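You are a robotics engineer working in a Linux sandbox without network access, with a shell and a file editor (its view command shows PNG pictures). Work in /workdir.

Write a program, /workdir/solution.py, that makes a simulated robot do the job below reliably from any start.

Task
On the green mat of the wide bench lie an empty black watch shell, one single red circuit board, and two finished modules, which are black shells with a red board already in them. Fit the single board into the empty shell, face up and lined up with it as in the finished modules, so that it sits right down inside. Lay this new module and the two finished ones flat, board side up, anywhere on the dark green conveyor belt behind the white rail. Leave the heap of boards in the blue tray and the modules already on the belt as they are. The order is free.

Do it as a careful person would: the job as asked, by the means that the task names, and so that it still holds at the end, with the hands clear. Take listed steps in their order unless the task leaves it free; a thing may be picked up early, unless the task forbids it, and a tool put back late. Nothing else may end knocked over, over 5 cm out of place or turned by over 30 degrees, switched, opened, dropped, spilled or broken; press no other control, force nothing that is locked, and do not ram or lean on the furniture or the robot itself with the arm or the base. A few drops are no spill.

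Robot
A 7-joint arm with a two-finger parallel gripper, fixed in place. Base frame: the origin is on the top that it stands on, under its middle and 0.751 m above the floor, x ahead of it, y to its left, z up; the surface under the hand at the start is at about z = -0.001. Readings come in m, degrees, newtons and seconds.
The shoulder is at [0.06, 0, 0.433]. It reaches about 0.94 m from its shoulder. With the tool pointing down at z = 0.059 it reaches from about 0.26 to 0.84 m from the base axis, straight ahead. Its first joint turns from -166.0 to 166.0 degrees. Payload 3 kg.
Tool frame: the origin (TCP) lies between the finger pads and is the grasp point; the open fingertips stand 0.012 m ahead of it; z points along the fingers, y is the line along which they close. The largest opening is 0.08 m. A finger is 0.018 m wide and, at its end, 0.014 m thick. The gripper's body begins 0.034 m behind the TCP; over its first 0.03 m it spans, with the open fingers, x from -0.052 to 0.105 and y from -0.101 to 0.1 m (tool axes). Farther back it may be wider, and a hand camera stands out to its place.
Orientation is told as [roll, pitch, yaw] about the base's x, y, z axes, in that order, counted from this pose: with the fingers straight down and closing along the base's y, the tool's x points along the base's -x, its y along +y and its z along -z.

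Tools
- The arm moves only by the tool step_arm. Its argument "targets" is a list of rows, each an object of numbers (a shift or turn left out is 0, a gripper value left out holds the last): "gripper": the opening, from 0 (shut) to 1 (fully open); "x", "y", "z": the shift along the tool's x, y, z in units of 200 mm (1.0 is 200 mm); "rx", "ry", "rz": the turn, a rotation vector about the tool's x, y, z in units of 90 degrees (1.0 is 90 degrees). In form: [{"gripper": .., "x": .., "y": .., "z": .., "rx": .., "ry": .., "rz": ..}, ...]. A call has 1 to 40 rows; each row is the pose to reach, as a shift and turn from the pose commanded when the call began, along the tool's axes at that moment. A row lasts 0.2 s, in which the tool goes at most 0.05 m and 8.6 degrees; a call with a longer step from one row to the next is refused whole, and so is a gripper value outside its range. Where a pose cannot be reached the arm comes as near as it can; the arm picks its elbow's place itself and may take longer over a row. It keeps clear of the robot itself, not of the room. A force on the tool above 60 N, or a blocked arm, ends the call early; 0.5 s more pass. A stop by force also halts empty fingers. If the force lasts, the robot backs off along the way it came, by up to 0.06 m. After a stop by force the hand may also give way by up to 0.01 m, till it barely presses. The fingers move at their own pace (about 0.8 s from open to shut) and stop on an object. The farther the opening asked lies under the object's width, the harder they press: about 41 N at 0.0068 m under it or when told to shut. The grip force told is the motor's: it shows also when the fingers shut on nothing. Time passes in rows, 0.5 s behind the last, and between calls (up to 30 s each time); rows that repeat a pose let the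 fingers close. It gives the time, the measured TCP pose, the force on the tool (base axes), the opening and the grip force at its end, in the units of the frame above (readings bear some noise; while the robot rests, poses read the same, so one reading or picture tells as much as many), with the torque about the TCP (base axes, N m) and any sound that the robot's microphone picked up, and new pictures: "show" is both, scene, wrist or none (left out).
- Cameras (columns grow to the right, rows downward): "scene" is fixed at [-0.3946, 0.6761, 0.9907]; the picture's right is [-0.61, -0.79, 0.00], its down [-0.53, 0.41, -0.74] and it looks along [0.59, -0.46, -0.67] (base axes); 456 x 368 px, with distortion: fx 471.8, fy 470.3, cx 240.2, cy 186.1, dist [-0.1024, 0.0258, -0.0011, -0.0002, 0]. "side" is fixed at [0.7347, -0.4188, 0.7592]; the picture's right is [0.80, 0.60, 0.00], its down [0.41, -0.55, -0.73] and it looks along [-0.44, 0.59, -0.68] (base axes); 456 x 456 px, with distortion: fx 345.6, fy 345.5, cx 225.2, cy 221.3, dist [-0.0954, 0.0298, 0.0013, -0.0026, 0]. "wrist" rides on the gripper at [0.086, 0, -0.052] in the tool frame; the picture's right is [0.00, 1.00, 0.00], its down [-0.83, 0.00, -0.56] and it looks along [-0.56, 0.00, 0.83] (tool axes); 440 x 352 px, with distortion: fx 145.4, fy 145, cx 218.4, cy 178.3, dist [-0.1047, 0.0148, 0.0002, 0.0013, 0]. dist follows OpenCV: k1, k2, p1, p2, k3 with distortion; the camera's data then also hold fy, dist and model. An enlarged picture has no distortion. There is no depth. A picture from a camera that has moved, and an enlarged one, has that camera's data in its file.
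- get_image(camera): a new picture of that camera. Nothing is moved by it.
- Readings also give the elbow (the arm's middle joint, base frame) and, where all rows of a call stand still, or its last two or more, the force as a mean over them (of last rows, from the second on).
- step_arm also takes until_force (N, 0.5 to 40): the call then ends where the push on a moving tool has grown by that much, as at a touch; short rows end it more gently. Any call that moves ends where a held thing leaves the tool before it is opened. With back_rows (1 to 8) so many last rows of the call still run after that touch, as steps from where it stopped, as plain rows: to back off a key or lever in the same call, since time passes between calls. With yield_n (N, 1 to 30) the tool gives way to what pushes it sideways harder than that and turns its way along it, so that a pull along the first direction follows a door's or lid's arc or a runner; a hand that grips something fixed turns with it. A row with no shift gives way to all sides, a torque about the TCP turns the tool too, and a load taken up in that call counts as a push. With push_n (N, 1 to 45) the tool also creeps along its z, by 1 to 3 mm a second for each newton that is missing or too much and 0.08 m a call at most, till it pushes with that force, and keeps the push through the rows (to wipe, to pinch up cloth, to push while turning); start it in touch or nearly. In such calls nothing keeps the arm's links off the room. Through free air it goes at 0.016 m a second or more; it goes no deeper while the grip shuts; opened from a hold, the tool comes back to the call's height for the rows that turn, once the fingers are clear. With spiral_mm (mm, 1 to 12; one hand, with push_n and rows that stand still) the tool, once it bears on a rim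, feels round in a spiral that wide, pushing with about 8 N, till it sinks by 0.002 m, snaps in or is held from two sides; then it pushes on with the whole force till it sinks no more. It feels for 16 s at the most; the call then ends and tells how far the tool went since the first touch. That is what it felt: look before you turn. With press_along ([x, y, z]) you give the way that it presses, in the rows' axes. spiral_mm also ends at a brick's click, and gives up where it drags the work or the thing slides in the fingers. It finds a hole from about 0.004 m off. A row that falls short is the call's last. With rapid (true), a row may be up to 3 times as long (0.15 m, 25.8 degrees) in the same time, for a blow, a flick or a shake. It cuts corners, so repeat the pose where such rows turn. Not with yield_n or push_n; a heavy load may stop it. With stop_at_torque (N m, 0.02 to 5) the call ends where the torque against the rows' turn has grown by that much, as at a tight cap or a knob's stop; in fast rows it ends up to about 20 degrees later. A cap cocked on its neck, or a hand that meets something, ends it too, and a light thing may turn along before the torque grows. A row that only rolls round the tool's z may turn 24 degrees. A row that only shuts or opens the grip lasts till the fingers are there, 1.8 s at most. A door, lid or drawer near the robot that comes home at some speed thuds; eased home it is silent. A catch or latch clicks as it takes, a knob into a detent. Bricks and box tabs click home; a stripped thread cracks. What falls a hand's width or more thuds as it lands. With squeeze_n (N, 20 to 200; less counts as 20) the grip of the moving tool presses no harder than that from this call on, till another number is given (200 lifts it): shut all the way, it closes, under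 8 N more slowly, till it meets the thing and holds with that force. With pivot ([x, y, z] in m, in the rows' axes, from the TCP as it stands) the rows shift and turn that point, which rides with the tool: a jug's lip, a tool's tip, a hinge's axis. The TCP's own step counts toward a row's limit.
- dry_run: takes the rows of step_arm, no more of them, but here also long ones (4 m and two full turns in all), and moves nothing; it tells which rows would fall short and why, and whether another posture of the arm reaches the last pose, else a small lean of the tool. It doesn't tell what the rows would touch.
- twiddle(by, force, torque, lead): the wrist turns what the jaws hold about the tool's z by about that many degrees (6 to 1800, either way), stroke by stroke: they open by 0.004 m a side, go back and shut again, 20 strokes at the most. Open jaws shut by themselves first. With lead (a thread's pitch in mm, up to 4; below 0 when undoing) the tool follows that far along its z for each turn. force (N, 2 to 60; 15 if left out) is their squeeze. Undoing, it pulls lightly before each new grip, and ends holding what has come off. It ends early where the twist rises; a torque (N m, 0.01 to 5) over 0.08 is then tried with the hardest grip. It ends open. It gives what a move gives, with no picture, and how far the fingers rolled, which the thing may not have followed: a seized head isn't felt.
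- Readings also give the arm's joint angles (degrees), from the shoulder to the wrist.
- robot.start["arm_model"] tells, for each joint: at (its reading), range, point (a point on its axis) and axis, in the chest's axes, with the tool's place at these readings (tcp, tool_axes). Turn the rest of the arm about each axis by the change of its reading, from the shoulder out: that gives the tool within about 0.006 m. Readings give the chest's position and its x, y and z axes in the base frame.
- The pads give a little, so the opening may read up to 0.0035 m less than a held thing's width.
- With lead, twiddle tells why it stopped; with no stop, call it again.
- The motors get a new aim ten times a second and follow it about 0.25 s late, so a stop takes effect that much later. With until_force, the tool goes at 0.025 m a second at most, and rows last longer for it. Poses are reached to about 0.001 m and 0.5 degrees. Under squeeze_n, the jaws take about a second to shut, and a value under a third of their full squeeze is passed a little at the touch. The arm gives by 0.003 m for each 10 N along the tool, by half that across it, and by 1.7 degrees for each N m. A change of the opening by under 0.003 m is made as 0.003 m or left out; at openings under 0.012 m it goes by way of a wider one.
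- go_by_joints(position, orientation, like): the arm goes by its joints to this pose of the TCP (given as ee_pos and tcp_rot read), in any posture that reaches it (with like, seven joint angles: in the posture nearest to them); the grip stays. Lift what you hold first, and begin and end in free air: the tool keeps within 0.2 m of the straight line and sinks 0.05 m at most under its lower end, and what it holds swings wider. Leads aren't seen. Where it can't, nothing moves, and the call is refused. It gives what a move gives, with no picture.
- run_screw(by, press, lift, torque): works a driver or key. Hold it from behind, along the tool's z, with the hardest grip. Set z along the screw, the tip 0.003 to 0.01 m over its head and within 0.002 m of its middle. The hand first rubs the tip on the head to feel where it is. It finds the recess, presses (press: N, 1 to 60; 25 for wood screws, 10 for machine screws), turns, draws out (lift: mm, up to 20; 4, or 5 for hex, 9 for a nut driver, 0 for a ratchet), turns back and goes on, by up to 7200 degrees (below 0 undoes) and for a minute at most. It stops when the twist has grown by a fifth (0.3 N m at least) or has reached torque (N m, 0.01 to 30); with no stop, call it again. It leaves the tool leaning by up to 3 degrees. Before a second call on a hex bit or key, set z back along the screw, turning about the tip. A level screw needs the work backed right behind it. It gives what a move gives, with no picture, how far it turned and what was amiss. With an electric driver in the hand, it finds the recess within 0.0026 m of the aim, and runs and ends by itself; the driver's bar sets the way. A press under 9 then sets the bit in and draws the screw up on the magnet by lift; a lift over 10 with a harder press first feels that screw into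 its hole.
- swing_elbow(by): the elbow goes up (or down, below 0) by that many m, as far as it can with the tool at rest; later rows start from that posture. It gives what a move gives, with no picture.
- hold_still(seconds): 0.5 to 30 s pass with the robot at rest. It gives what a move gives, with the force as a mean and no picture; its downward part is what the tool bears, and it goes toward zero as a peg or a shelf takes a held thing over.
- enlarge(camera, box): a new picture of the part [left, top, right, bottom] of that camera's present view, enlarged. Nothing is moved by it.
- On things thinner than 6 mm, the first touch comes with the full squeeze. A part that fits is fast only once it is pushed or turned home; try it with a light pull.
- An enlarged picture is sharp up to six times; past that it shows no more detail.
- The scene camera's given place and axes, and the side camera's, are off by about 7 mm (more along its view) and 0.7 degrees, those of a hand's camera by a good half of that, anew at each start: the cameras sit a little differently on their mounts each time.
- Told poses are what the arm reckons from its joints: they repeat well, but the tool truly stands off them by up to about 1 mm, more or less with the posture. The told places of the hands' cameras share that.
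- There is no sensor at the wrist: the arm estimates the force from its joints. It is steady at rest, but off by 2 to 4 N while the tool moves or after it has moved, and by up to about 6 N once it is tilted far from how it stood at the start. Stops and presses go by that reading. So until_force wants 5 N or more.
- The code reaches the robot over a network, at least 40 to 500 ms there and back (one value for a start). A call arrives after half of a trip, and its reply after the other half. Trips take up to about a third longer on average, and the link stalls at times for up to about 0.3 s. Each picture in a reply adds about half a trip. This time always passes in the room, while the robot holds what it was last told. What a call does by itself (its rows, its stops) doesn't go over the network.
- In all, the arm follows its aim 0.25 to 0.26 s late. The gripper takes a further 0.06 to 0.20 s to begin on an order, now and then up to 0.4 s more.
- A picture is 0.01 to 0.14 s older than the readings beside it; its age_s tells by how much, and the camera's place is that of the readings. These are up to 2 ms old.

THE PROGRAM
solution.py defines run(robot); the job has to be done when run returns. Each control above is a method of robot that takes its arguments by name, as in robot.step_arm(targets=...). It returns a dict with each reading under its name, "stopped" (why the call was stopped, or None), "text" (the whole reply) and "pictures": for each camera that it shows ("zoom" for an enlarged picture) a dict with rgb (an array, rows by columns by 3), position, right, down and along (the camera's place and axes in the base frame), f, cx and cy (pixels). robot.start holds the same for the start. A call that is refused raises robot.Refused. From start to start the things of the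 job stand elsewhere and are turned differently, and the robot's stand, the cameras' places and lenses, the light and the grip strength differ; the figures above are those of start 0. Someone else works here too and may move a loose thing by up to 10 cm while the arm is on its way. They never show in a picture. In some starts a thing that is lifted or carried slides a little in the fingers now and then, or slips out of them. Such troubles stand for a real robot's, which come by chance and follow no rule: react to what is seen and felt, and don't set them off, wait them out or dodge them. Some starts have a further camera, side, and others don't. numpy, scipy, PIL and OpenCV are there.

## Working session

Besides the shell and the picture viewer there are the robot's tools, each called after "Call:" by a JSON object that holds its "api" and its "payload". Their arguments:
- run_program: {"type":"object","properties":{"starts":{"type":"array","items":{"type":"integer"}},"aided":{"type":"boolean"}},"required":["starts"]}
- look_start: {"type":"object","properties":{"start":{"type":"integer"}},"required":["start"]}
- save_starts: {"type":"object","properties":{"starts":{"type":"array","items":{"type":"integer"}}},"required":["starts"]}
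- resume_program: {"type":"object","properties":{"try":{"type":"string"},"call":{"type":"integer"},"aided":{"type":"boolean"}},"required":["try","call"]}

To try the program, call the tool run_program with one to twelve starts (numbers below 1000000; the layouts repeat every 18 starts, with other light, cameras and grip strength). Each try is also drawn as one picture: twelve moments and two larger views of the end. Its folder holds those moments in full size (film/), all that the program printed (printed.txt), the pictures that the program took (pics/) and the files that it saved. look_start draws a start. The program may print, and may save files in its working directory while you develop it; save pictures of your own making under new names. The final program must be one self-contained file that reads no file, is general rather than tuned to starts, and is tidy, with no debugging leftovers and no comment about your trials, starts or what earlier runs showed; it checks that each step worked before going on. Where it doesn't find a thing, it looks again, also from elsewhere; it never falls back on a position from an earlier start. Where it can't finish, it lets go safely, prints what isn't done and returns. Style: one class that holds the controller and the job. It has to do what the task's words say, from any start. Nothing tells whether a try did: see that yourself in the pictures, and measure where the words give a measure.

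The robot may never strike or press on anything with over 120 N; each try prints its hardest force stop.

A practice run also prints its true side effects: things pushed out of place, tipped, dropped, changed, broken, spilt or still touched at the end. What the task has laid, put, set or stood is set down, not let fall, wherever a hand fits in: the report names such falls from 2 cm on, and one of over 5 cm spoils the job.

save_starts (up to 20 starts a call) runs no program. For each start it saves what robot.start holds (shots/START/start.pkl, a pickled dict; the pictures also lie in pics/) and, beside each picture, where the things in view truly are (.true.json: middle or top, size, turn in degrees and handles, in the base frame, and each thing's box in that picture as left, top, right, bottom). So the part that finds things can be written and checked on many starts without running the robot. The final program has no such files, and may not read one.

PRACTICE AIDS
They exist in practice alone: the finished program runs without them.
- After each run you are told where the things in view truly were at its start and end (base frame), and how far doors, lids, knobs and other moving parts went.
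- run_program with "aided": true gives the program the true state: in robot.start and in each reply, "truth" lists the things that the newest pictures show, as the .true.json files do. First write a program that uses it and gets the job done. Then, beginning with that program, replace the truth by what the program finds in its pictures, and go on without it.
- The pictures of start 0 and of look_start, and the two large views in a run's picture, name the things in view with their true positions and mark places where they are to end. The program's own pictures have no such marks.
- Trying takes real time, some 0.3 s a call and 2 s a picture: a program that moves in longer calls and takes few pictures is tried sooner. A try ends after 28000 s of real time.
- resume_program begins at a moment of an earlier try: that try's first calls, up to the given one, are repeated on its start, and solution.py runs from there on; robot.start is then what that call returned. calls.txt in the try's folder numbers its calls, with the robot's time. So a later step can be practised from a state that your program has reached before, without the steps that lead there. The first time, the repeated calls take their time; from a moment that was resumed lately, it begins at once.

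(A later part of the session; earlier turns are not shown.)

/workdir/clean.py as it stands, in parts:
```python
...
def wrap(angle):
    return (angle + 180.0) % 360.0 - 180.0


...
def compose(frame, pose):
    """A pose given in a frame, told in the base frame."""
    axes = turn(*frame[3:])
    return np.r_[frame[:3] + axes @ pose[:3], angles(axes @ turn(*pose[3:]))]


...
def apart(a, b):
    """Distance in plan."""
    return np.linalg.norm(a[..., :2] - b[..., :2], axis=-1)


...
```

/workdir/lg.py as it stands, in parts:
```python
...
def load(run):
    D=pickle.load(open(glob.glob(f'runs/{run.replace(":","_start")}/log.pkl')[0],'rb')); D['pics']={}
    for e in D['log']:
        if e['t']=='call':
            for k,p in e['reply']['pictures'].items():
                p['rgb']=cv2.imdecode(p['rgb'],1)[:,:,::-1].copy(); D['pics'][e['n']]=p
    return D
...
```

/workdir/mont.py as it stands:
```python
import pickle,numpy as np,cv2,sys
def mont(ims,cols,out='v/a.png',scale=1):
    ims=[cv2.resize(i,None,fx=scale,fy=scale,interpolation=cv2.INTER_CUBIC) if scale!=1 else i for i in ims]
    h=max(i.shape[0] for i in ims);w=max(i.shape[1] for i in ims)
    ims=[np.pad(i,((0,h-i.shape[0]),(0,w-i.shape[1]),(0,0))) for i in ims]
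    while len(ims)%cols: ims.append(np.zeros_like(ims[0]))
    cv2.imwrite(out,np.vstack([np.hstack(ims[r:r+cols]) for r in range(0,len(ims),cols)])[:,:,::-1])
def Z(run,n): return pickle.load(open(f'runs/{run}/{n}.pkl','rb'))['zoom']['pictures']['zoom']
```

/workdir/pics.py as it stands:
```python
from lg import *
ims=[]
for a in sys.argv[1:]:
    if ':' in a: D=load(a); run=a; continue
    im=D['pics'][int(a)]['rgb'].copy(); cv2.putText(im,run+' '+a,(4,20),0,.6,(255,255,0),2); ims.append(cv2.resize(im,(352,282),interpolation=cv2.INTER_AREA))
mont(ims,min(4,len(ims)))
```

```bash
cd /workdir && cat src/a_vision.py src/b_bench.py
```

```text
"""Fit the loose board into the empty watch shell and lay all three modules on the belt.

Lengths are in metres and angles in degrees unless a name or comment says otherwise.
A part's pose is [x, y, z, yaw, pitch, roll]; its x axis points to the battery end.
"""
from types import SimpleNamespace

import cv2
import numpy as np
from scipy import ndimage
from scipy.optimize import least_squares
from scipy.spatial.transform import Rotation

MM = 0.001
SWELL = 0.3                                 # how far (mm) blur may shift an outline
RED, DARK, YELLOW = range(3)                # colour channels, see channels()


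# ---------------------------------------------------------------- the parts' shapes

def contour(corners, channel, sign, levels, spacing, use):
    """Edge samples along an anticlockwise polygon (mm).

    levels holds three (outward growth, height) pairs, of which the one that looks outermost
    makes the edge; sign is 1 if the channel is higher inside; use is for 'search' and 'fit'.
    """
    ring = np.vstack([corners, corners[:1]]).astype(float)
    steps = np.diff(ring, axis=0)
    ends = np.r_[0, np.cumsum(np.linalg.norm(steps, axis=1))]
    count = round(ends[-1] / spacing)
    samples = []
    for s in (np.arange(count) + 0.5) * ends[-1] / count:
        k = np.searchsorted(ends, s) - 1
        along = steps[k] / np.linalg.norm(steps[k])
        xy, normal = ring[k] + (s - ends[k]) * along, np.array([along[1], -along[0]])
        samples.append(([np.r_[xy + grow * normal, z] * MM for grow, z in levels],
                        np.r_[normal, 0], channel, sign, 'search' in use, 'fit' in use))
    return samples


def box(x, y, half_x, half_y, radius=0.0):
    """Corners of a rectangle with rounded corners; a disc if the radius is its half size."""
    corners = []
    for k, (sx, sy) in enumerate([(1, 1), (-1, 1), (-1, -1), (1, -1)]):
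        for a in np.radians(90 * k + np.linspace(0, 90, 7 if radius else 1)):
            corners.append((x + sx * (half_x - radius) + radius * np.cos(a),
                            y + sy * (half_y - radius) + radius * np.sin(a)))
    return np.array(corners)


def shape(*contours):
    names = ('points', 'normal', 'channel', 'sign', 'search', 'fit')
    return dict(zip(names, map(np.array, zip(*sum(contours, [])))))


def join(first, second):
    return {key: np.concatenate([first[key], second[key]]) for key in first}


def flat(z):
    return (0, z), (0, z), (0, z)


def raised(z):
    return (0, z), (0, 0), (0, 0)


# Shell: origin in the middle of the rim's top. Brass pins, outer wall, display, orange tab.
PINS = np.array([(x, y, 0) for x in (-16.27, 16.27) for y in (-13.25, 13.25)]) * MM
SHELL = shape(
    contour(box(0, 0, 18.55, 15.45, 6.3), DARK, 1, ((0, -0.2), (0.95, -3.0), (0.95, -6.5)),
            2.0, 'search fit'))
FLOOR = shape(
    contour(box(0, 0, 13.4, 10.5), DARK, -1, flat(-5.8), 4.0, 'search'),
    contour(box(-8.6, 0, 3.9, 6.05), YELLOW, 1, flat(-5.7), 1.5, 'search'))
EMPTY_SHELL = join(SHELL, FLOOR)
# Board: origin in the middle of the red face. Outline, rings, chip, plugs, bead, battery, motor.
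BOARD_OUTLINE = np.array([(15.8, 12.8), (-11.2, 12.8), (-15.8, 8.2), (-15.8, -12.8), (15.8, -12.8)])
BOARD = shape(
    contour(BOARD_OUTLINE, RED, 1, ((0, 0), (0, -0.6), (0, -0.6)), 1.6, 'search fit'),
    contour(box(-13.4, -10.1, 1.4, 1.4, 1.4), RED, -1, flat(0), 1.1, 'fit'),
    contour(box(12.2, 10.3, 1.4, 1.4, 1.4), RED, -1, flat(0), 1.1, 'fit'),
    contour(box(-2.0, 1.8, 2.6, 2.6), RED, -1, raised(0.9), 1.3, 'search fit'),
    contour(box(-12.6, -0.6, 1.3, 5.8), RED, -1, raised(1.4), 1.8, 'search fit'),
    contour(box(-1.6, -4.7, 7.9, 1.8), RED, -1, flat(1.2), 3.0, 'search'),
    contour(np.array([(21.1, 8.1), (23.1, -7.9), (28.4, -7.2), (26.4, 8.8)]),
            YELLOW, 1, flat(1.7), 2.5, 'search'),
    contour(box(-6.0, 23.3, 4.0, 4.0, 4.0), DARK, 1, flat(4.5), 3.0, 'search'))
# Module: the shell's corners, the motor and the battery's end.
MODULE_ENDS = np.array([(-20, -17, 0), (-20, 17, 0), (20, -17, 0), (20, 17, 0),
                        (-6, 28, 0), (43, 3, 0)]) * MM


# ---------------------------------------------------------------- geometry

def wrap(angle):
    return (angle + 180.0) % 360.0 - 180.0


def turn(yaw, pitch=0.0, roll=0.0):
    return Rotation.from_euler('ZYX', [yaw, pitch, roll], degrees=True).as_matrix()


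def angles(matrix):
    return Rotation.from_matrix(matrix).as_euler('ZYX', degrees=True)


def compose(frame, pose):
    """A pose given in a frame, told in the base frame."""
    axes = turn(*frame[3:])
    return np.r_[frame[:3] + axes @ pose[:3], angles(axes @ turn(*pose[3:]))]


def relative(frame, pose):
    """A pose given in the base frame, told in a frame."""
    axes = turn(*frame[3:])
    return np.r_[(pose[:3] - frame[:3]) @ axes, angles(axes.T @ turn(*pose[3:]))]


def level(xy, z, yaw):
    return np.r_[xy[:2], z, yaw, 0.0, 0.0]


def at_height(pose, z):
    return np.r_[pose[:2], z, pose[3:]]


def apart(a, b):
    """Distance in plan."""
    return np.linalg.norm(a[..., :2] - b[..., :2], axis=-1)


def remount(picture, error):
    """The picture with its camera shifted and turned by error (camera axes, m and rad)."""
    axes = np.column_stack([picture['right'], picture['down'], picture['along']])
    return dict(picture, eye=picture['position'] + axes @ error[:3],
                axes=axes @ Rotation.from_rotvec(error[3:6]).as_matrix())


def project(view, points):
    """Pixels of points; those that the lens cannot show land far outside the picture."""
    local = (np.asarray(points) - view['eye']) @ view['axes']
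    x, y = (local[..., k] / np.maximum(local[..., 2], 1e-4) for k in (0, 1))
    k1, k2, p1, p2, k3 = view.get('dist', np.zeros(5))
    r2 = x * x + y * y
    radial = 1 + r2 * (k1 + r2 * (k2 + r2 * k3))
    u = view['f'] * (x * radial + 2 * p1 * x * y + p2 * (r2 + 2 * x * x)) + view['cx']
    v = view.get('fy', view['f']) * (y * radial + 2 * p2 * x * y + p1 * (r2 + 2 * y * y))
    return np.where((r2 < 6)[..., None], np.stack([u, v + view['cy']], -1), -1e4)


def sample(view, image, points):
    """The image's values at a two-dimensional array of points; NaN where it does not show them."""
    pixels = project(view, points).astype(np.float32)
    return cv2.remap(image, pixels, None, cv2.INTER_LINEAR, borderValue=[np.nan] * 3)


def white_balance(rgb):
    """Gains that take the colour cast out of a picture whose lowest rows are white."""
    white = np.median(rgb[-16:], axis=(0, 1)) + 1
    return np.clip(white[1] / white, 0.8, 1.25).astype(np.float32)


def channels(rgb):
    """Redness, blackness and yellowness, each scaled so that a clear edge is a step of about 1."""
    r, g, b = np.moveaxis(rgb, -1, 0)
    light = np.clip(0.35 * cv2.GaussianBlur(r, (0, 0), 6), 14, 40)
    red = ((r + b) / 2 - g) / light
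    return np.dstack([red, np.minimum(red, 0) - np.log(g + 10) / 0.4, (np.minimum(r, g) - b) / 35])


# ---------------------------------------------------------------- finding a part in a picture

def facing(view, model, pose, scale):
    """Each edge sample's outermost point, and how steeply its side faces away from the camera."""
    eye = turn(*pose[3:]).T @ (view['eye'] - pose[:3])
    rays = model['points'][:, 0] * scale - eye
    away = np.sum(rays * model['normal'], axis=1) / np.abs(rays[:, 2])
    reach = (np.sum(model['points'] * model['normal'][:, None], axis=2)
             + model['points'][:, :, 2] * away[:, None])
    return model['points'][np.arange(len(away)), reach.argmax(axis=1)], away


def search(view, model, centre, radius, scale, yaws=range(0, 360, 4)):
    """Slide and turn the model over a level plane through centre; gives (score, pose)."""
    half, margin = round(radius / MM), 42
    ticks = np.arange(-2 * (half + margin), 2 * (half + margin) + 1) * MM / 2
    grid = np.stack([*np.meshgrid(ticks, ticks), np.zeros((len(ticks),) * 2)], -1) + centre
    plan = cv2.GaussianBlur(sample(view, view['channels'], grid), (5, 5), 1.2)
    steps = []
    for a in np.radians(np.arange(0, 360, 15)):
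        shifts = (np.float32([[1, 0, d * np.cos(a)], [0, 1, d * np.sin(a)]]) for d in (2, -2))
        inner, outer = (cv2.warpAffine(plan, shift, plan.shape[:2])[::2, ::2] for shift in shifts)
        steps.append(np.moveaxis(np.nan_to_num(np.tanh(inner - outer)), -1, 0).copy())
    slope = (centre - view['eye'])[:2] / (view['eye'][2] - centre[2])
    used, best = model['search'], (-1.0, None)
    for yaw in yaws:
        points = facing(view, model, np.r_[centre, yaw, 0, 0], scale)[0][used] @ turn(yaw).T * scale
        cells = np.round((points[:, :2] + points[:, 2:] * slope) / MM).astype(int) + margin
        normals = model['normal'][used] @ turn(yaw).T
        ways = np.round(np.degrees(np.arctan2(normals[:, 1], normals[:, 0])) / 15).astype(int) % 24
        total = np.zeros((2 * half + 1,) * 2, np.float32)
        for (i, j), way, channel, sign in zip(np.clip(cells, 0, 2 * margin), ways,
                                              model['channel'][used], model['sign'][used]):
            total += sign * steps[way][channel, j:j + 2 * half + 1, i:i + 2 * half + 1]
        j, i = np.unravel_index(total.argmax(), total.shape)
        score = total[j, i] / used.sum()
        if score > best[0]:
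            best = score, np.r_[centre + [(i - half) * MM, (j - half) * MM, 0], yaw, 0, 0]
    return best


def shows_red(view, pose):
    """Whether more of a part's middle is reddish than the orange tab of an empty shell."""
    middle = np.stack(np.meshgrid(np.arange(-11, 12), np.arange(-9, 10), 0), -1)[:, :, 0] * MM
    red, green, _ = sample(view, view['scenery'], pose[:3] + middle @ turn(pose[3]).T).T
    return np.mean(red - green > 0.15 * (red + 30)) > 0.38


def uncovered(view, points, hidden):
    """Which points lie outside a polygon of the picture, if there is one."""
    return np.array([hidden is None or cv2.pointPolygonTest(hidden, tuple(pixel), True) < -4
                     for pixel in project(view, points)])


def find_pins(view, pose, scale, reach, hidden):
    """Where the picture has a shell's pins; each counts as eight edges that cross in its middle."""
    axes, step = turn(*pose[3:]), 0.08 * MM
    ticks = np.arange(-round(reach / step) - 25, round(reach / step) + 26) * step
    patch = np.stack(np.meshgrid(ticks, ticks, 0), -1)[:, :, 0] @ axes.T
    nearness = np.maximum(1 - np.sum(patch ** 2, axis=2) / (reach + MM) ** 2, 0)
    world = PINS * scale @ axes.T + pose[:3]
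    visible = uncovered(view, world, hidden)
    found = visible.copy()
    for k in np.flatnonzero(visible):
        brass = np.nan_to_num(sample(view, view['channels'], world[k] + patch)[..., YELLOW])
        spot = cv2.GaussianBlur(brass, (0, 0), 6) - cv2.GaussianBlur(brass, (0, 0), 12)
        merit = spot * (spot == ndimage.maximum_filter(spot, 5)) * nearness
        found[k] = merit.max() > 0.06
        world[k] += patch.reshape(-1, 3)[merit.argmax()]
    picks = np.repeat(np.flatnonzero(found), 8)
    return dict(points=PINS[picks], tangents=np.eye(3)[np.arange(len(picks)) % 2],
                pixels=project(view, world)[picks], outer=picks < 0), 8 * visible.sum()


def find_edges(view, model, pose, scale, reach, hidden):
    """Where the picture has the model's edges, within reach of where the pose puts them."""
    points, away = facing(view, model, pose, scale)
    walled = model['points'][:, 0, 2] > model['points'][:, 1, 2]
    outer = walled & (np.abs(points[:, :2]).max(axis=1) > 0.008)
    used = model['fit'] & ~(outer & (away < -0.2))
    axes, normals, points = turn(*pose[3:]), model['normal'][used], points[used]
    tangents = np.cross([0, 0, 1], normals)
    world = points * scale @ axes.T + pose[:3]
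    step = 0.08 * MM
    offsets = np.arange(-round(reach / step) - 8, round(reach / step) + 9) * step
    lines = world[:, None] + offsets[:, None] * (normals @ axes.T)[:, None]
    profile = sum(sample(view, view['channels'], lines + side * (tangents @ axes.T)[:, None])
                  for side in (-0.15 * MM, 0, 0.15 * MM)) / 3
    profile = profile[np.arange(len(points)), :, model['channel'][used]] * model['sign'][used, None]
    visible = np.isfinite(profile).all(axis=1) & uncovered(view, world, hidden)
    fall = -5.0 * ndimage.gaussian_filter1d(np.nan_to_num(profile), 2.0, axis=1, order=1)
    peak = (fall[:, 8:-8] >= fall[:, 7:-9]) & (fall[:, 8:-8] > fall[:, 9:-7])
    merit = np.tanh(fall[:, 8:-8]) * peak * (1 - 0.5 * (offsets[8:-8] / reach) ** 2)
    k = merit.argmax(axis=1) + 8
    before, top, after = (fall[np.arange(len(k)), k + d] for d in (-1, 0, 1))
    found = visible & (merit.max(axis=1) > 0.15)
    shift = offsets[k] + step * (after - before) / np.maximum(2 * (2 * top - before - after), 1e-6)
    pixels = project(view, world + shift[:, None] * (normals @ axes.T))
    return dict(points=points[found], tangents=tangents[found], pixels=pixels[found],
                outer=outer[used][found]), max(visible.sum(), used.sum() / 3)


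def misfit(view, edges, pose, scale, swell):
    """How far (mm) each found edge lies from the model's; blur makes the outline swell (mm)."""
    axes = turn(*pose[3:])
    world = edges['points'] * scale @ axes.T + pose[:3]
    here = project(view, world)
    way = project(view, world + MM * edges['tangents'] @ axes.T) - here
    off = edges['pixels'] - here
    across = (way[:, 0] * off[:, 1] - way[:, 1] * off[:, 0]) / (np.linalg.norm(way, axis=1) + 1e-9)
    distance = (world - view['eye']) @ view['axes'][:, 2]
    return across * distance / view['f'] / MM - swell * edges['outer']


def soften(residuals, width):
    """Residuals in units of width, such that least squares all but ignores the large ones."""
    return np.sign(residuals) * np.sqrt(np.log1p((residuals / width) ** 2))


def fit(view, model, guess, scale, slack, hidden=None):
    """Refine a pose; slack is how far each of its numbers may stray from the guess.

    Gives the pose, the share of the visible edges that agree with it, and those edges.
    """
    def errors(x, edges, width):
        off = misfit(view, edges, guess + slack * x[:6], scale, SWELL * x[6])
        return np.r_[soften(off, width), x]

    pose, slack, x = np.array(guess, float), np.array(slack, float), np.zeros(7)
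    grain = max(0.1, 0.6 * np.linalg.norm(pose[:3] - view['eye']) / view['f'] / MM)
    for reach in (2.0, 1.4, 0.9, 0.6, 0.4):
        edges, expected = find_edges(view, model, pose, scale, max(reach, 2 * grain) * MM, hidden)
        if model is SHELL:
            pins, more = find_pins(view, pose, scale, reach * MM, hidden)
            edges, expected = join(edges, pins), expected + more
        width = max(reach ** 2 / 3, grain)
        x = least_squares(errors, x, args=(edges, width), ftol=1e-4, max_nfev=15).x
        pose = guess + slack * x[:6]
    agree = np.abs(misfit(view, edges, pose, scale, SWELL * x[6])) < 2.5 * grain
    return pose, agree.sum() / expected, {key: edges[key][agree] for key in edges}


# ---------------------------------------------------------------- finding the bench

CELL = 0.004                                # the maps' grid, square about the base
TICKS = np.arange(-1.0, 1.0, CELL)
RAIL_BAND = 0.034                           # the rail and its blurred edges, to either side


def level_grid(yaw, xs, ys, z):
    """Points of a level plane, rows along the yaw's x axis."""
    return np.stack([*np.meshgrid(xs, ys), np.full((len(ys), len(xs)), z)], -1) @ turn(yaw).T


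def find_rail(views, z, yaws, distances):
    """The white band with the mat before it and the darker belt behind it.

    Gives its direction (the belt is to its left), its distance from the base and the length seen.
    """
    along, side = np.arange(-1.2, 1.2, 0.015), round(0.036 / (distances[1] - distances[0]))
    length = np.zeros((len(yaws), len(distances)))
    for view in views:
        r, g, b = np.moveaxis(view['scenery'], -1, 0)
        tones = np.dstack([np.log(np.minimum(r, b) + 15), np.log(g + 15), (g - r) / (g + 15)])
        for k, yaw in enumerate(yaws):
            plan = sample(view, tones, level_grid(yaw, along, distances, z))
            near, band, far = plan[:-2 * side], plan[side:-side], plan[2 * side:]
            lighter = np.minimum(band[..., 0] - near[..., 0], band[..., 0] - far[..., 0])
            vote = (np.clip(lighter / 1.2, 0, 1) * (band[..., 2] < 0.2) * (near[..., 2] > 0.15)
                    * (far[..., 2] > 0.15) * np.clip((near[..., 1] - far[..., 1]) / 0.2, 0, 1))
            length[k, side:-side] += np.nansum(vote, axis=1) * 0.015
    length = ndimage.uniform_filter1d(length, side | 1, axis=1)
    k, j = np.unravel_index(length.argmax(), length.shape)
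    return yaws[k], distances[j], length[k, j]


def disc(radius):
    return cv2.getStructuringElement(cv2.MORPH_ELLIPSE, (2 * round(radius / CELL) + 1,) * 2)


def bulk(mask, radius, area):
    """Those patches of a map that are wide enough for a disc and larger than an area."""
    wide = cv2.morphologyEx(mask.astype(np.uint8), cv2.MORPH_OPEN, disc(radius))
    _, labels, stats, _ = cv2.connectedComponentsWithStats(wide)
    return (labels > 0) & (stats[labels, cv2.CC_STAT_AREA] * CELL ** 2 > area)


def distance_from(mask):
    return ndimage.distance_transform_edt(~mask) * CELL


def look_up(chart, points):
    """A map's values at points."""
    i, j = np.moveaxis(np.round((points[..., :2] - TICKS[0]) / CELL).astype(int), -1, 0)
    return chart[np.clip(j, 0, len(TICKS) - 1), np.clip(i, 0, len(TICKS) - 1)]


def covered_ground(view, grid, depth):
    """Maps of where the view shows something on the mat, rail or belt, and of all that it shows."""
    plan = sample(view, view['scenery'], grid)
    seen = np.isfinite(plan[..., 0])
    red, green, _ = cv2.split(cv2.GaussianBlur(np.log(np.nan_to_num(plan) + 15), (3, 3), 0.7))
    smooth = cv2.morphologyEx(green, cv2.MORPH_GRADIENT, disc(0.008)) < 0.22
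    mat = bulk(seen & smooth & (green - red > 0.06) & (depth < 0), 0.016, 0.03)
    reddish = cv2.dilate((red - green > 0.3).astype(np.uint8), disc(0.008)) > 0
    covered = ((depth < -RAIL_BAND) & ~mat) | ((depth > RAIL_BAND) & (green - red < 0.25)) | reddish
    return covered & seen, seen


# ---------------------------------------------------------------- the arm's links

def arm_frames(model, joints):
    """Each joint's point and axis, and the tool's place and axes, in the chest's frame."""
    spin, shift, points, axes = np.eye(3), np.zeros(3), [], []
    for point, axis, change in zip(model['point'], model['axis'], np.radians(joints - model['at'])):
        points.append(spin @ point + shift)
        axes.append(spin @ axis)
        swing = cv2.Rodrigues(axes[-1] * change)[0]
        spin, shift = swing @ spin, swing @ (shift - points[-1]) + points[-1]
    return points, axes, spin @ model['tcp'] + shift, spin @ np.transpose(model['tool_axes'])


def solve_joints(model, joints, place, axes, roll):
    """Joint angles near the given ones for a tool pose and, as far as can be, a forearm roll."""
    def errors(q):
        _, _, tool, tool_axes = arm_frames(model, q)
        return np.r_[(tool - place) / MM, 200 * (tool_axes - axes).ravel(), 0.02 * (q[4] - roll)]

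    low, high = np.transpose(model['range']) + [[6], [-6]]
    guess = np.clip(joints, low + 1, high - 1)
    result = least_squares(errors, guess, bounds=(low, high), max_nfev=60)
    return result.x if np.abs(result.fun[:-1]).max() < 2 else None


def forearm_balls(model, joints):
    """Centres and radii of balls that cover the wrist (the first two) and the forearm."""
    points, axes, _, _ = arm_frames(model, joints)
    up, aside, radius = np.transpose([(0, -0.01, 0.055), (0, 0.08, 0.055), (0.1, 0.08, 0.035),
                                      (0.14, 0.075, 0.035), (0.18, 0.07, 0.035),
                                      (0.21, 0, 0.06), (0.27, 0, 0.06)])
    return points[5] - np.outer(up, axes[4]) + np.outer(aside, axes[5]), radius
```

```bash
cd /workdir && python pics.py 023:62 124 132 133 134 138 139 143 144 023:35 220 && python lg.py 023:35 219 260 | cut -c1-220 | head -50
```

```text
Traceback (most recent call last):
  File "/workdir/pics.py", line 5, in <module>
    im=D['pics'][int(a)]['rgb'].copy(); cv2.putText(im,run+' '+a,(4,20),0,.6,(255,255,0),2); ims.append(cv2.resize(im,(352,282),interpolation=cv2.INTER_AREA))
       ~~~~~~~~~^^^^^^^^
KeyError: 220
```

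View /workdir/v/a.png

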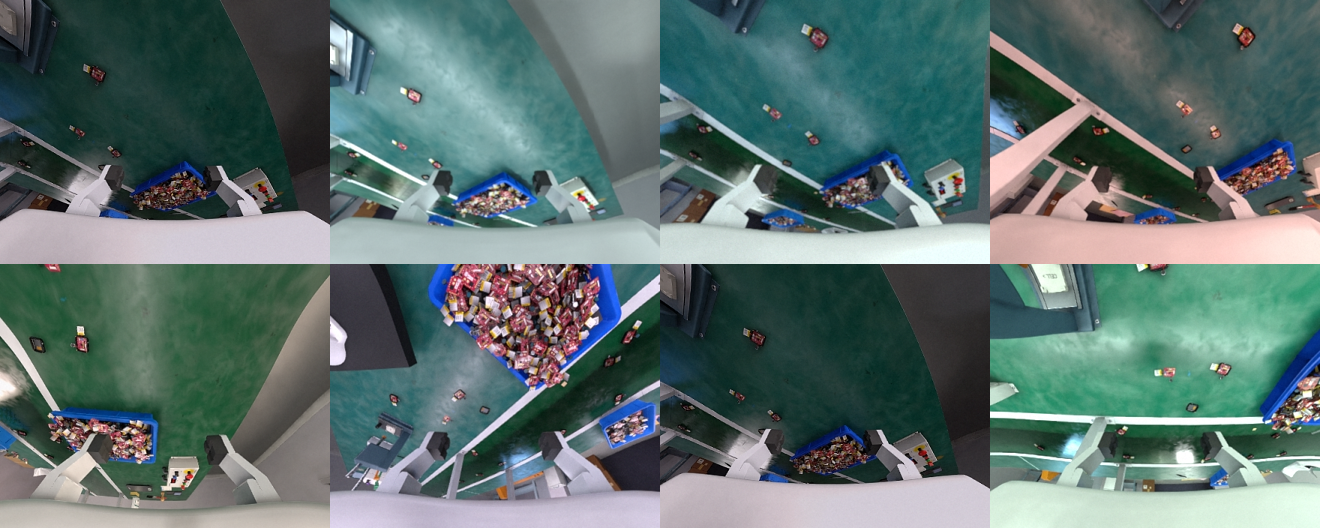

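```bash
cd /workdir && python - <<'E'
from lg import *
for r,a,b in (('023:62',120,160),('023:35',210,300)):
    D=load(r); print(r,[k for k in D['pics'] if a<=k<=b])
E
python pics.py 023:62 124 132 133 134 138 139 143 144; python lg.py 023:35 217 260 | cut -c1-220 | head -50
```

```text
023:62 [124, 131, 132, 133, 134, 135, 136, 138, 139, 140, 143, 144, 145, 147, 148, 149, 150, 151, 152, 153, 155, 156, 157, 158]
023:35 [213, 218, 228, 229, 231, 232, 233, 234, 235, 236, 237, 238, 239, 242, 244, 245, 246, 247, 248, 250, 251, 252, 260, 261, 263, 264, 265, 266, 267, 268, 269, 270, 271, 274, 276, 277, 278, 279, 280, 282, 283, 284, 292, 293, 295, 296, 297, 298, 299, 300]
217 t358 step pick_up/rise  [259.8 298.3 47.3|99.1 -0.1 0.0] o31.8 F [ 2  0 -1] q357 [ 10  46 -81]   
   218 board_at  -> [258.3 308.0 40.0|-81.0 0.4 0.1] 
   218 belt_place  -> [728.9 179.5 34.9|176.6 0.0 0.0] 
219 t364 step deliver/travel  [525.1 205.5 47.6|-0.7 0.2 -0.1] o31.8 F [-1  1  0] q357 [-26  58 -16]   
220 t365 step deliver/travel  [532.3 204.6 48.0|-3.3 0.1 0.0] o31.8 F [-1  0 -1] q357 [-27  58 -13]   
221 t368 step deliver/travel  [718.4 179.6 41.9|-3.8 0.2 0.2] o0.0 F [0 0 1] q357 [-31  46  -5]  stopped in row 14: the held thing left the tool; the commanded pose is now  
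   221 deliver  -> raised a part slipped out of the fingers 
   221 work  -> raised a part slipped out of the fingers 
222 t370 step release/rise  [718.4 179.9 35.3|-3.8 0.1 0.3] o0.0 F [0 0 2] q357 [-31  46  -5]   
223 t371 step release/jaws  [718.3 179.8 35.2|-3.8 0.1 0.2] o10.0 F [0 0 2] q357 [-31  46  -5]   
224 t374 step overhead/travel  [531.8 203.8 36.2|-3.8 -0.2 0.0] o10.0 F [1 0 0] q357 [-24  57 -13]   
225 t376 step overhead/travel  [416.0 347.8 36.0|-3.8 0.3 0.0] o10.0 F [ 2 -2  0] q357 [-22  57   7]   
226 t379 step survey/overhead  [415.8 347.5 399.4|44.4 -0.2 -0.2] o10.0 F [ 0 -1 -1] q357 [-53 -11   8]   
227 t380 step survey/overhead  [440.6 347.2 400.4|42.4 0.4 0.3] o10.0 F [-2  0 -1] q357 [-55  -6   4]   
230 t385 step survey/overhead  [440.2 347.5 400.1|-37.8 -0.4 0.2] o10.0 F [ 1 -1 -1] q357 [-45  -5  84]   
240 t398 step survey/overhead  [440.3 346.3 399.5|106.7 -0.4 0.3] o10.0 F [ 0 -1  1] q357 [-61  -8 -59]   
241 t400 step survey/overhead  [440.9 347.2 400.4|132.3 0.1 -0.1] o10.0 F [0 0 0] q357 [-65  -9 -83]   
243 t404 step survey/overhead  [430.3 196.8 400.0|67.6 0.0 0.2] o10.0 F [1 1 0] q357 [-47 -24 -20]   
249 t411 step survey/overhead  [448.1 496.9 399.0|12.0 0.1 -0.4] o10.0 F [ 1 -1  0] q357 [-40  14  31]   
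   252 survey  -> shell [713.0 198.0 6.0|192.0 0.0 0.0] 
253 t415 step work/come_down  [416.4 348.2 399.4|44.5 -0.3 0.0] o10.0 F [1 2 0] q357 [-40  -7   5]   
254 t418 go_b come_down/take_posture  [416.1 348.4 399.6|44.4 -0.1 -0.1] o10.0 F [1 0 1] q357 [0 0 0]   
255 t421 step work/come_down  [415.2 347.8 46.0|44.4 0.1 -0.1] o10.0 F [ 0 -1  1] q357 [ 0 -3  2]   
   255 work  -> raised a part is missing 
256 t422 step release/jaws  [415.0 347.6 46.1|44.4 0.1 -0.1] o20.1 F [ 0 -1  1] q357 [ 0 -3  2]   
257 t423 step release/rise  [415.2 347.7 35.6|44.4 0.1 -0.1] o20.1 F [ 1 -1  2] q357 [ 0 -3  2]   
258 t427 step survey/overhead  [415.7 346.5 399.6|44.4 0.1 -0.1] o20.1 F [ 0 -1 -1] q357 [4 0 0]   
259 t428 step survey/overhead  [440.7 346.8 399.8|42.4 0.0 0.1] o20.1 F [0 0 0] q357 [3 0 0]   
```

View /workdir/v/a.png

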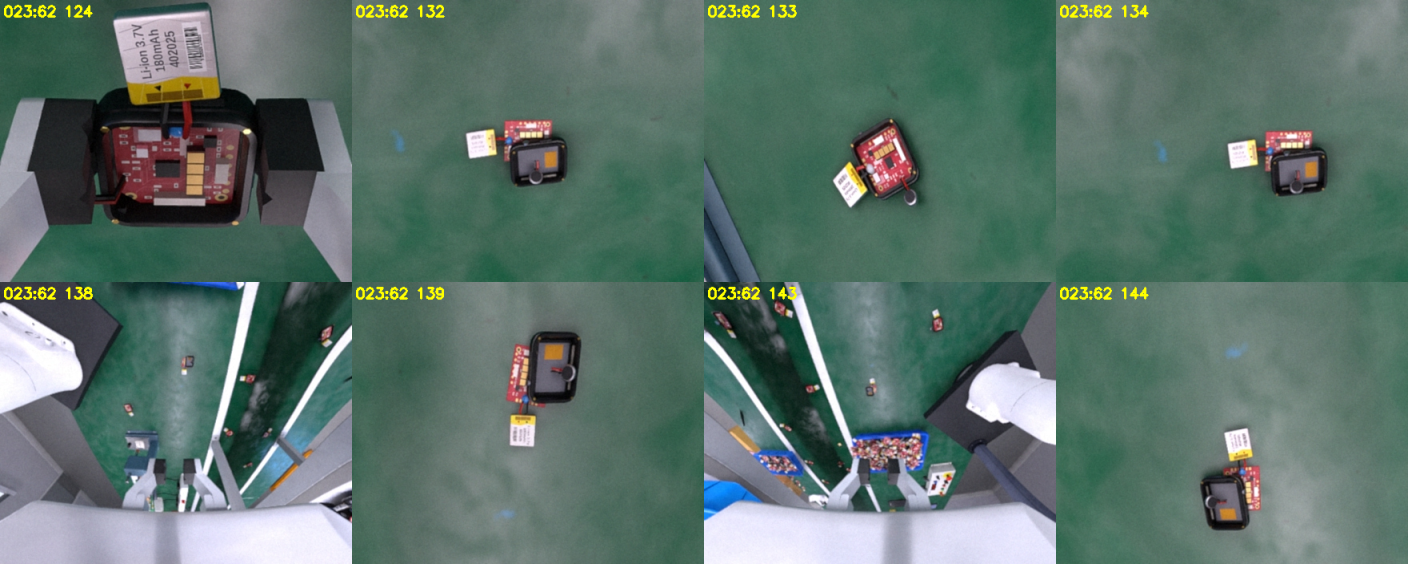

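```bash
cd /workdir && cat > mk_replay.py <<'E'
"""mk_replay.py RUN:START first last variant -> solution.py that repeats logged calls with another grip"""
from lg import *
import pprint
run,a,b=sys.argv[1],int(sys.argv[2]),int(sys.argv[3])
sq=float(sys.argv[4]); under=float(sys.argv[5]); wait=float(sys.argv[6]) if len(sys.argv)>6 else 0
D=load(run)
calls=[(e['name'],e['kw']) for e in D['log'] if e['t']=='call' and a<=e['n']<=b]
src='''import time
CALLS=%r
def run(robot):
    for name,kw in CALLS:
        kw=dict(kw)
        if 'squeeze_n' in kw:
            kw['squeeze_n']=%r
        r=getattr(robot,name)(**kw)
        if 'squeeze_n' in kw and %r>0:
            print('shut',r['opening'],r['finger_force'])
            r=robot.step_arm(targets=[{'gripper':(r['opening']-%r/1000)/0.08}]*2)
        print(name,r.get('time'),r.get('ee_pos'),r.get('tcp_rot'),r.get('opening'),r.get('finger_force'),r.get('heard'),r.get('stopped'))
        if r.get('stopped') and 'left' in r['stopped']: break
    r=robot.hold_still(seconds=1)
    print(r['opening'],r['finger_force'],r.get('heard'))
'''%(calls,sq,under,under)
open('solution.py','w').write(src)
print([c[0] for c in calls])
E
python mk_replay.py 023:62 122 125 35 0; sed -n 120,127p runs/023_start62/calls.txt | cut -c1-200
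```

```text
['step_arm', 'step_arm', 'enlarge', 'step_arm']
120 171.9 s step_arm
121 172.9 s step_arm
122 174.5 s step_arm
123 175.9 s step_arm
124 176.0 s enlarge
125 178.8 s step_arm
126 180.0 s step_arm
127 181.0 s step_arm
```

Call:
{"api": "resume_program", "payload": {"try": "023_start62", "call": 121, "aided": true}}

```text
start 62: the program ran to its end; ended at 180 s after 5 calls; force stops 0; side effects: none; picture: runs/024_start62/film.png
truly, at the start (base frame, m): wet-glued red circuit board middle [0.453, 0.146, -0.005], turned -46.0 degrees; work shell top [0.439, 0.315, -0.005], turned -123.0 degrees; black watch shell middle [0.439, 0.315, -0.004], turned -123.0 degrees; green conveyor belt middle [0.69, 0.459, -0.048], turned -46.0 degrees; wet-glued watch module middle [0.322, 0.25, -0.004], turned -60.0 degrees; cured watch module middle [0.3, -0.038, -0.004], turned -34.0 degrees; heaped red circuit board middle [0.157, 0.478, 0.072], turned 177.0 degrees; heaped red circuit board middle [0.199, 0.471, 0.083], turned 85.0 degrees; heaped red circuit board middle [0.138, 0.448, 0.073], turned -71.0 degrees; heaped red circuit board middle [0.137, 0.459, 0.07], turned -25.0 degrees; heaped red circuit board middle [0.232, 0.5, 0.071], turned -84.0 degrees; heaped red circuit board middle [0.171, 0.475, 0.061], turned 173.0 degrees; heaped red circuit board middle [0.221, 0.486, 0.067], turned 63.0 degrees; heaped red circuit board middle [0.167, 0.481, 0.061], turned -166.0 degrees; heaped red circuit board middle [0.182, 0.521, 0.061], turned 64.0 degrees; heaped red circuit board middle [0.106, 0.478, 0.063], turned 169.0 degrees
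truly, at the end (base frame, m): wet-glued red circuit board middle [0.566, 0.399, -0.006], turned -137.0 degrees; work shell top [0.57, 0.413, -0.009], turned -137.0 degrees; black watch shell middle [0.57, 0.413, -0.008], turned -137.0 degrees; green conveyor belt middle [0.69, 0.459, -0.048], turned -46.0 degrees; wet-glued watch module middle [0.356, 0.291, -0.004], turned -98.0 degrees; cured watch module middle [0.3, -0.038, -0.004], turned -34.0 degrees; wet-glued red circuit board middle [0.361, 0.277, -0.002], turned -98.0 degrees; heaped red circuit board middle [0.206, 0.45, 0.062], turned -103.0 degrees; heaped red circuit board middle [0.278, 0.504, 0.06], turned -7.0 degrees; heaped red circuit board middle [0.264, 0.501, 0.044], turned -40.0 degrees; heaped red circuit board middle [0.173, 0.423, 0.065], turned 57.0 degrees; heaped red circuit board middle [0.178, 0.436, 0.058], turned 52.0 degrees; heaped red circuit board middle [0.201, 0.451, 0.045], turned 165.0 degrees; heaped red circuit board middle [0.24, 0.498, 0.041], turned -160.0 degrees; heaped red circuit board middle [0.176, 0.426, 0.054], turned 112.0 degrees; heaped red circuit board middle [0.218, 0.483, 0.053], turned 40.0 degrees
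truly, parts that move: slide table of the press slides from 0 (shut) to 75 (open) mm: 0 at the start, 0 to 0 on the way, 0 at the end; ram of the press slides from 0 (shut) to 41 (open) mm: 0 at the start, 0 to 0 on the way, 0 at the end; press lever turns from 0 (shut) to 88 (open) degrees: -0 at the start, -0 to -0 on the way, -0 at the end
step_arm 174.5 [0.3269, 0.2419, 0.004] [-0.3, -0.2, 120.1] 0.032 30.8 None None
step_arm 175.9 [0.3269, 0.2414, 0.0414] [-0.3, -0.2, 120.0] 0.032 30.8 None None
enlarge None None None None None None None
step_arm 178.6 [0.3642, 0.2929, 0.0415] [0.0, 0.1, 70.6] 0.0 7.9 None stopped in row 8: the held thing left the tool; the commanded pose is now the measured one
0.0 7.5 None
```

```bash
cd /workdir && python pics.py 023:35 218 229 232 251 && cat > solution.py <<'E'
def run(robot):
    def ask(w,**k):
        r=robot.step_arm(targets=[{'gripper':w/80}]*2,**k)
        r2=robot.hold_still(seconds=0.5)
        print('%.2f'%w,k,r['opening'],r['finger_force'],'|',r2['opening'],r2['finger_force'])
        return r['opening']*1000
    w=ask(0,squeeze_n=20)
    for d in (1.5,1.0,0.6,0.3,0,-0.3,-0.6,-1,-2,-4):
        ask(w+6); ask(w+d)
E
```

```text
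(no output)
```

View /workdir/v/a.png

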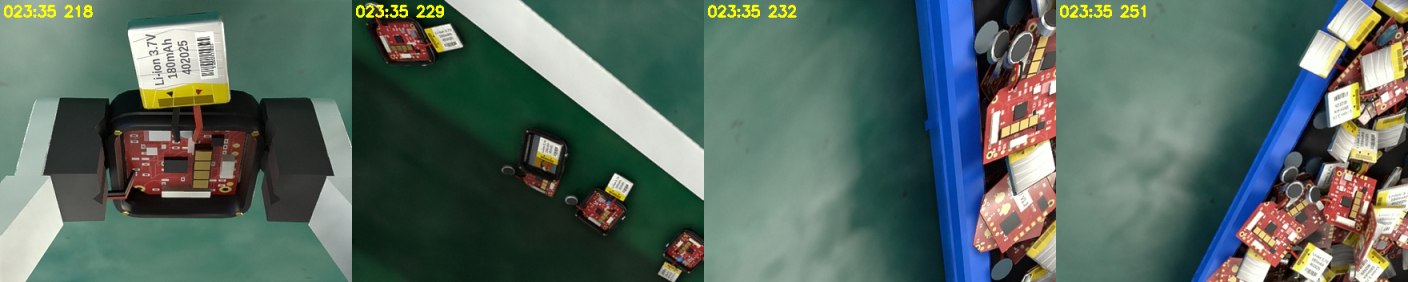

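Call:
{"api": "resume_program", "payload": {"try": "023_start62", "call": 121, "aided": true}}

```text
start 62: the program ran to its end; ended at 223 s after 42 calls; force stops 0; side effects: bench module is still touched; picture: runs/025_start62/film.png
truly, at the start (base frame, m): wet-glued red circuit board middle [0.453, 0.146, -0.005], turned -46.0 degrees; work shell top [0.439, 0.315, -0.005], turned -123.0 degrees; black watch shell middle [0.439, 0.315, -0.004], turned -123.0 degrees; green conveyor belt middle [0.69, 0.459, -0.048], turned -46.0 degrees; wet-glued watch module middle [0.322, 0.25, -0.004], turned -60.0 degrees; cured watch module middle [0.3, -0.038, -0.004], turned -34.0 degrees; heaped red circuit board middle [0.157, 0.478, 0.072], turned 177.0 degrees; heaped red circuit board middle [0.199, 0.471, 0.083], turned 85.0 degrees; heaped red circuit board middle [0.138, 0.448, 0.073], turned -71.0 degrees; heaped red circuit board middle [0.137, 0.459, 0.07], turned -25.0 degrees; heaped red circuit board middle [0.232, 0.5, 0.071], turned -84.0 degrees; heaped red circuit board middle [0.171, 0.475, 0.061], turned 173.0 degrees; heaped red circuit board middle [0.221, 0.486, 0.067], turned 63.0 degrees; heaped red circuit board middle [0.167, 0.481, 0.061], turned -166.0 degrees; heaped red circuit board middle [0.182, 0.521, 0.061], turned 64.0 degrees; heaped red circuit board middle [0.106, 0.478, 0.063], turned 169.0 degrees
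truly, at the end (base frame, m): wet-glued red circuit board middle [0.566, 0.399, -0.006], turned -137.0 degrees; work shell top [0.57, 0.413, -0.009], turned -137.0 degrees; black watch shell middle [0.57, 0.413, -0.008], turned -137.0 degrees; green conveyor belt middle [0.69, 0.459, -0.048], turned -46.0 degrees; wet-glued watch module middle [0.322, 0.25, -0.004], turned -60.0 degrees; cured watch module middle [0.3, -0.038, -0.004], turned -34.0 degrees; wet-glued red circuit board middle [0.335, 0.242, -0.002], turned -60.0 degrees; heaped red circuit board middle [0.148, 0.379, 0.076], turned 11.0 degrees; heaped red circuit board middle [0.206, 0.45, 0.062], turned -103.0 degrees; heaped red circuit board middle [0.173, 0.423, 0.065], turned 57.0 degrees; heaped red circuit board middle [0.178, 0.436, 0.058], turned 52.0 degrees; heaped red circuit board middle [0.176, 0.426, 0.054], turned 112.0 degrees; heaped red circuit board middle [0.136, 0.388, 0.08], turned 116.0 degrees; heaped red circuit board middle [0.125, 0.385, 0.055], turned 11.0 degrees; heaped red circuit board middle [0.201, 0.451, 0.045], turned 165.0 degrees; heaped red circuit board middle [0.148, 0.426, 0.046], turned -125.0 degrees
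0.00 {'squeeze_n': 20} 0.032 19.2 | 0.032 19.2
38.00 {} 0.0381 0.1 | 0.0381 0.0
33.50 {} 0.0342 0.0 | 0.0342 0.0
38.00 {} 0.0381 0.0 | 0.0381 0.0
33.00 {} 0.0326 0.1 | 0.0326 0.0
38.00 {} 0.0378 0.1 | 0.0378 0.0
32.60 {} 0.0326 0.9 | 0.0326 1.0
38.00 {} 0.0378 0.1 | 0.0378 0.0
32.30 {} 0.0336 0.1 | 0.0336 0.1
38.00 {} 0.0378 0.0 | 0.0378 0.0
32.00 {} 0.0336 0.1 | 0.0336 0.1
38.00 {} 0.0378 0.0 | 0.0378 0.1
31.70 {} 0.0323 13.7 | 0.0317 48.6
38.00 {} 0.0378 0.0 | 0.0378 0.1
31.40 {} 0.032 18.4 | 0.032 19.1
38.00 {} 0.0381 0.1 | 0.0381 0.0
31.00 {} 0.032 18.6 | 0.032 18.8
38.00 {} 0.0381 0.1 | 0.0381 0.0
30.00 {} 0.032 18.7 | 0.032 18.9
38.00 {} 0.0381 0.1 | 0.0381 0.0
28.00 {} 0.032 19.6 | 0.032 19.2
```

```bash
cd /workdir && cat t_slip.py; cat lg.py | head -40; cat > t_land.py <<'E'
from lg import *
import glob,os
import clean as C
for d in sorted(glob.glob('runs/*')):
    n=os.path.basename(d); run=n[:3]+':'+n.split('start')[1]
    if n[:3] not in sys.argv[1:] or not os.path.exists(d+'/log.pkl'): continue
    L=pickle.load(open(d+'/log.pkl','rb'))['log']
    held=None; prev=None
    for i,e in enumerate(L):
        if e['t']=='fn' and e['state']['held'] is not None: held=e['state']['held']
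        if e['t']=='call' and 'ee_pos' in e['reply']:
            r=e['reply']; P=np.r_[r['ee_pos'],r['tcp_rot'][::-1]]
            if 'left the tool' in str(r['stopped']):
                P[3]=prev[3]+C.wrap(P[3]-prev[3])
                path=np.array([C.compose(p,held) for p in np.linspace(prev,P,200)])
                best=None
                for f in L[i:]:
                    if f['t']=='fn' and f['name']=='measure' and isinstance(f['out'],dict):
                        q=f['out']['pose']; dd=C.apart(path,q)
                        if dd.min()<0.06: best=q; break
                if best is None: print(run,e['n'],'none',r.get('heard'))
                else:
                    k=dd.argmin()
                    print(run,e['n'],'w%.0f f%.0f'%(po*1000,pf),'off path %.0f mm, behind stop %.0f, yaw diff %.0f'%(dd.min()*1000,C.apart(path[-1],path[k])*1000,C.wrap(best[3]-path[k,3])),r.get('heard'))
            prev=P; po=r['opening']; pf=r['finger_force']
E
python t_land.py 009 010 014 016 021 023
```

```text
import pickle,glob,sys,numpy as np
import clean as C
for d in sorted(sum((glob.glob(f'runs/{p}*/log.pkl') for p in sys.argv[1:]),[])):
    L=pickle.load(open(d,'rb'))['log']; prev=None; held=None; t0=0; f0=0
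    for k,e in enumerate(L):
        if e['t']=='fn' and e['state']['held'] is not None: held=e['state']['held']; mat=e['state']['mat']
        if e['t']!='call' or 'ee_pos' not in e['reply']: continue
        r=e['reply']
        if e['ctx'][-1]=='jaws' and r['finger_force']>10: t0=r['time']; f0=r['finger_force']
        if 'left the tool' in str(r['stopped']):
            dp=np.array(r['ee_pos'])-prev['ee_pos']; dp=C.turn(r['tcp_rot'][2]).T@dp; dy=C.wrap(r['tcp_rot'][2]-prev['tcp_rot'][2])
            print(d.split('/')[1].replace('_start',':'),e['n'],'M' if prev['opening']>.025 else 'b','h%.0f'%held[3],'z%.0f'%((r['ee_pos'][2]-mat-C.TIPS)*1e3),'t%.0f'%(r['time']-t0),'f%.0f'%f0,'d',*(dp*1e3).round().astype(int),'%.0f'%dy,'o%.1f'%(r['opening']*1e3),r.get('heard') or '')
        prev=r
import pickle,sys,glob,numpy as np,cv2
import arm
from bench import frame
from mont import mont
def load(run):
    D=pickle.load(open(glob.glob(f'runs/{run.replace(":","_start")}/log.pkl')[0],'rb')); D['pics']={}
    for e in D['log']:
        if e['t']=='call':
            for k,p in e['reply']['pictures'].items():
                p['rgb']=cv2.imdecode(p['rgb'],1)[:,:,::-1].copy(); D['pics'][e['n']]=p
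    return D
def fm(x):
    if isinstance(x,np.ndarray) and x.shape==(6,): return '[%.1f %.1f %.1f|%.1f %.1f %.1f]'%(*(x[:3]*1000),*x[3:])
    if isinstance(x,np.ndarray): return '['+' '.join('%.0f'%(v*1000) for v in x.ravel()[:4])+']'
    if isinstance(x,(float,np.floating)): return '%.3g'%x
    if isinstance(x,dict): return ' '.join(fm(v) if k!='pic' else f'#{v}' for k,v in x.items())
    if isinstance(x,list): return ','.join(fm(v) for v in x if not isinstance(v,str) or v!='{}')
    return str(x)
def bench_of(D):
    for r in [D['start']]+[e['reply'] for e in D['log'] if e['t']=='call']:
        if any('conveyor' in t['name'] for t in r.get('truth',[])): return frame(r['truth'])
def show(D,a=0,b=9999,names=None,calls=True):
    n=0; fr=bench_of(D)
    for e in D['log']:
        n=e.get('n',n)
        if not a<=n<=b: continue
        if e['t']=='refused': print(n,'REFUSED',e['name'],e['text'][:200])
        elif e['t']=='call':
            r=e['reply']
            if 'ee_pos' in r and (calls or (r['stopped'] and 'feel_down' not in e['ctx'])):
                cl=min(arm.clearance(D['start'],r['joint angles'],fr).items(),key=lambda k:k[1]) if fr else None
                snd=[l for l in r['text'].split('\n') if 'sound' in l or 'click' in l or 'thud' in l]
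                print(n,'t%.0f'%r['time'],e['name'][:4],'/'.join(e['ctx'][-2:]),{k:v for k,v in e['kw'].items() if k in('until_force','push_n')} or '',fm(np.r_[r['ee_pos'],r['tcp_rot'][::-1]]),'o%.1f'%(r['opening']*1000),'F',np.round(r['wrist_force']).astype(int),'q357',np.round(r['joint angles'][2::2]).astype(int),cl if cl and cl[1][0]<.03 else '',(r['stopped'] or '')[:75],snd or '')
        elif names is None and e['name'] in('measure','board_at','shell_under','seating','survey','belt_place','calibrate') or names and e['name'] in names or (isinstance(e['out'],str) and e['out'].startswith('raised') and len(e['ctx'])<=1):
            print('  ',n,e['name'],fm(e['args'])[:70] if names else '','->',fm(e['out']), (fm(np.r_[e['state']['mount'][:3],np.degrees(e['state']['mount'][3:])]),e['state']['scale'],e['state']['mat']) if e['name']=='calibrate' else '')
if __name__=='__main__':
    D=load(sys.argv[1]); A=sys.argv[2:]
    if A and A[0]=='p':
        ims=[]
        for n in A[1:]:
009:0 96 w32 f32 off path 1 mm, behind stop 5, yaw diff -1 None
009:1 78 w32 f29 off path 23 mm, behind stop 0, yaw diff 8 None
009:1 104 w32 f29 off path 1 mm, behind stop 4, yaw diff -0 None
009:2 43 w16 f35 off path 1 mm, behind stop 40, yaw diff -0 None
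009:3 41 w16 f1 off path 0 mm, behind stop 7, yaw diff -1 None
009:3 180 w32 f36 off path 1 mm, behind stop 1, yaw diff -0 None
009:3 202 w32 f30 off path 0 mm, behind stop 0, yaw diff -0 None
010:11 142 w32 f23 off path 0 mm, behind stop 62, yaw diff -0 None
010:15 45 w16 f32 off path 0 mm, behind stop 11, yaw diff 2 None
010:15 160 w32 f32 off path 1 mm, behind stop 64, yaw diff 0 None
010:7 125 w32 f31 off path 0 mm, behind stop 14, yaw diff -0 None
014:11 46 w16 f23 off path 1 mm, behind stop 4, yaw diff -1 None
014:23 131 w32 f35 off path 0 mm, behind stop 1, yaw diff 0 None
014:24 104 w32 f31 off path 0 mm, behind stop 11, yaw diff 1 None
014:24 187 w32 f32 off path 1 mm, behind stop 42, yaw diff 0 None
014:4 107 w32 f34 off path 1 mm, behind stop 44, yaw diff -1 None
014:4 141 w32 f34 off path 0 mm, behind stop 40, yaw diff -0 None
014:4 233 w32 f34 off path 1 mm, behind stop 45, yaw diff -0 None
016:11 130 w32 f23 off path 0 mm, behind stop 24, yaw diff 5 None
016:25 50 w16 f31 off path 0 mm, behind stop 18, yaw diff 2 None
021:32 127 w32 f35 off path 0 mm, behind stop 35, yaw diff 1 None
021:32 186 w32 f35 off path 0 mm, behind stop 26, yaw diff 0 None
021:49 105 w32 f29 off path 0 mm, behind stop 28, yaw diff -0 None
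021:50 53 w16 f36 off path 2 mm, behind stop 7, yaw diff 1 None
023:35 221 w32 f33 off path 16 mm, behind stop 12, yaw diff -160 pop
023:59 105 w32 f33 off path 5 mm, behind stop 30, yaw diff -10 None
023:59 164 w32 f34 off path 0 mm, behind stop 25, yaw diff -0 None
023:59 192 w32 f33 off path 1 mm, behind stop 26, yaw diff 5 None
023:59 225 w32 f33 off path 0 mm, behind stop 27, yaw diff -0 None
023:62 125 none pop
023:70 171 w31 f37 off path 0 mm, behind stop 24, yaw diff 0 None
```

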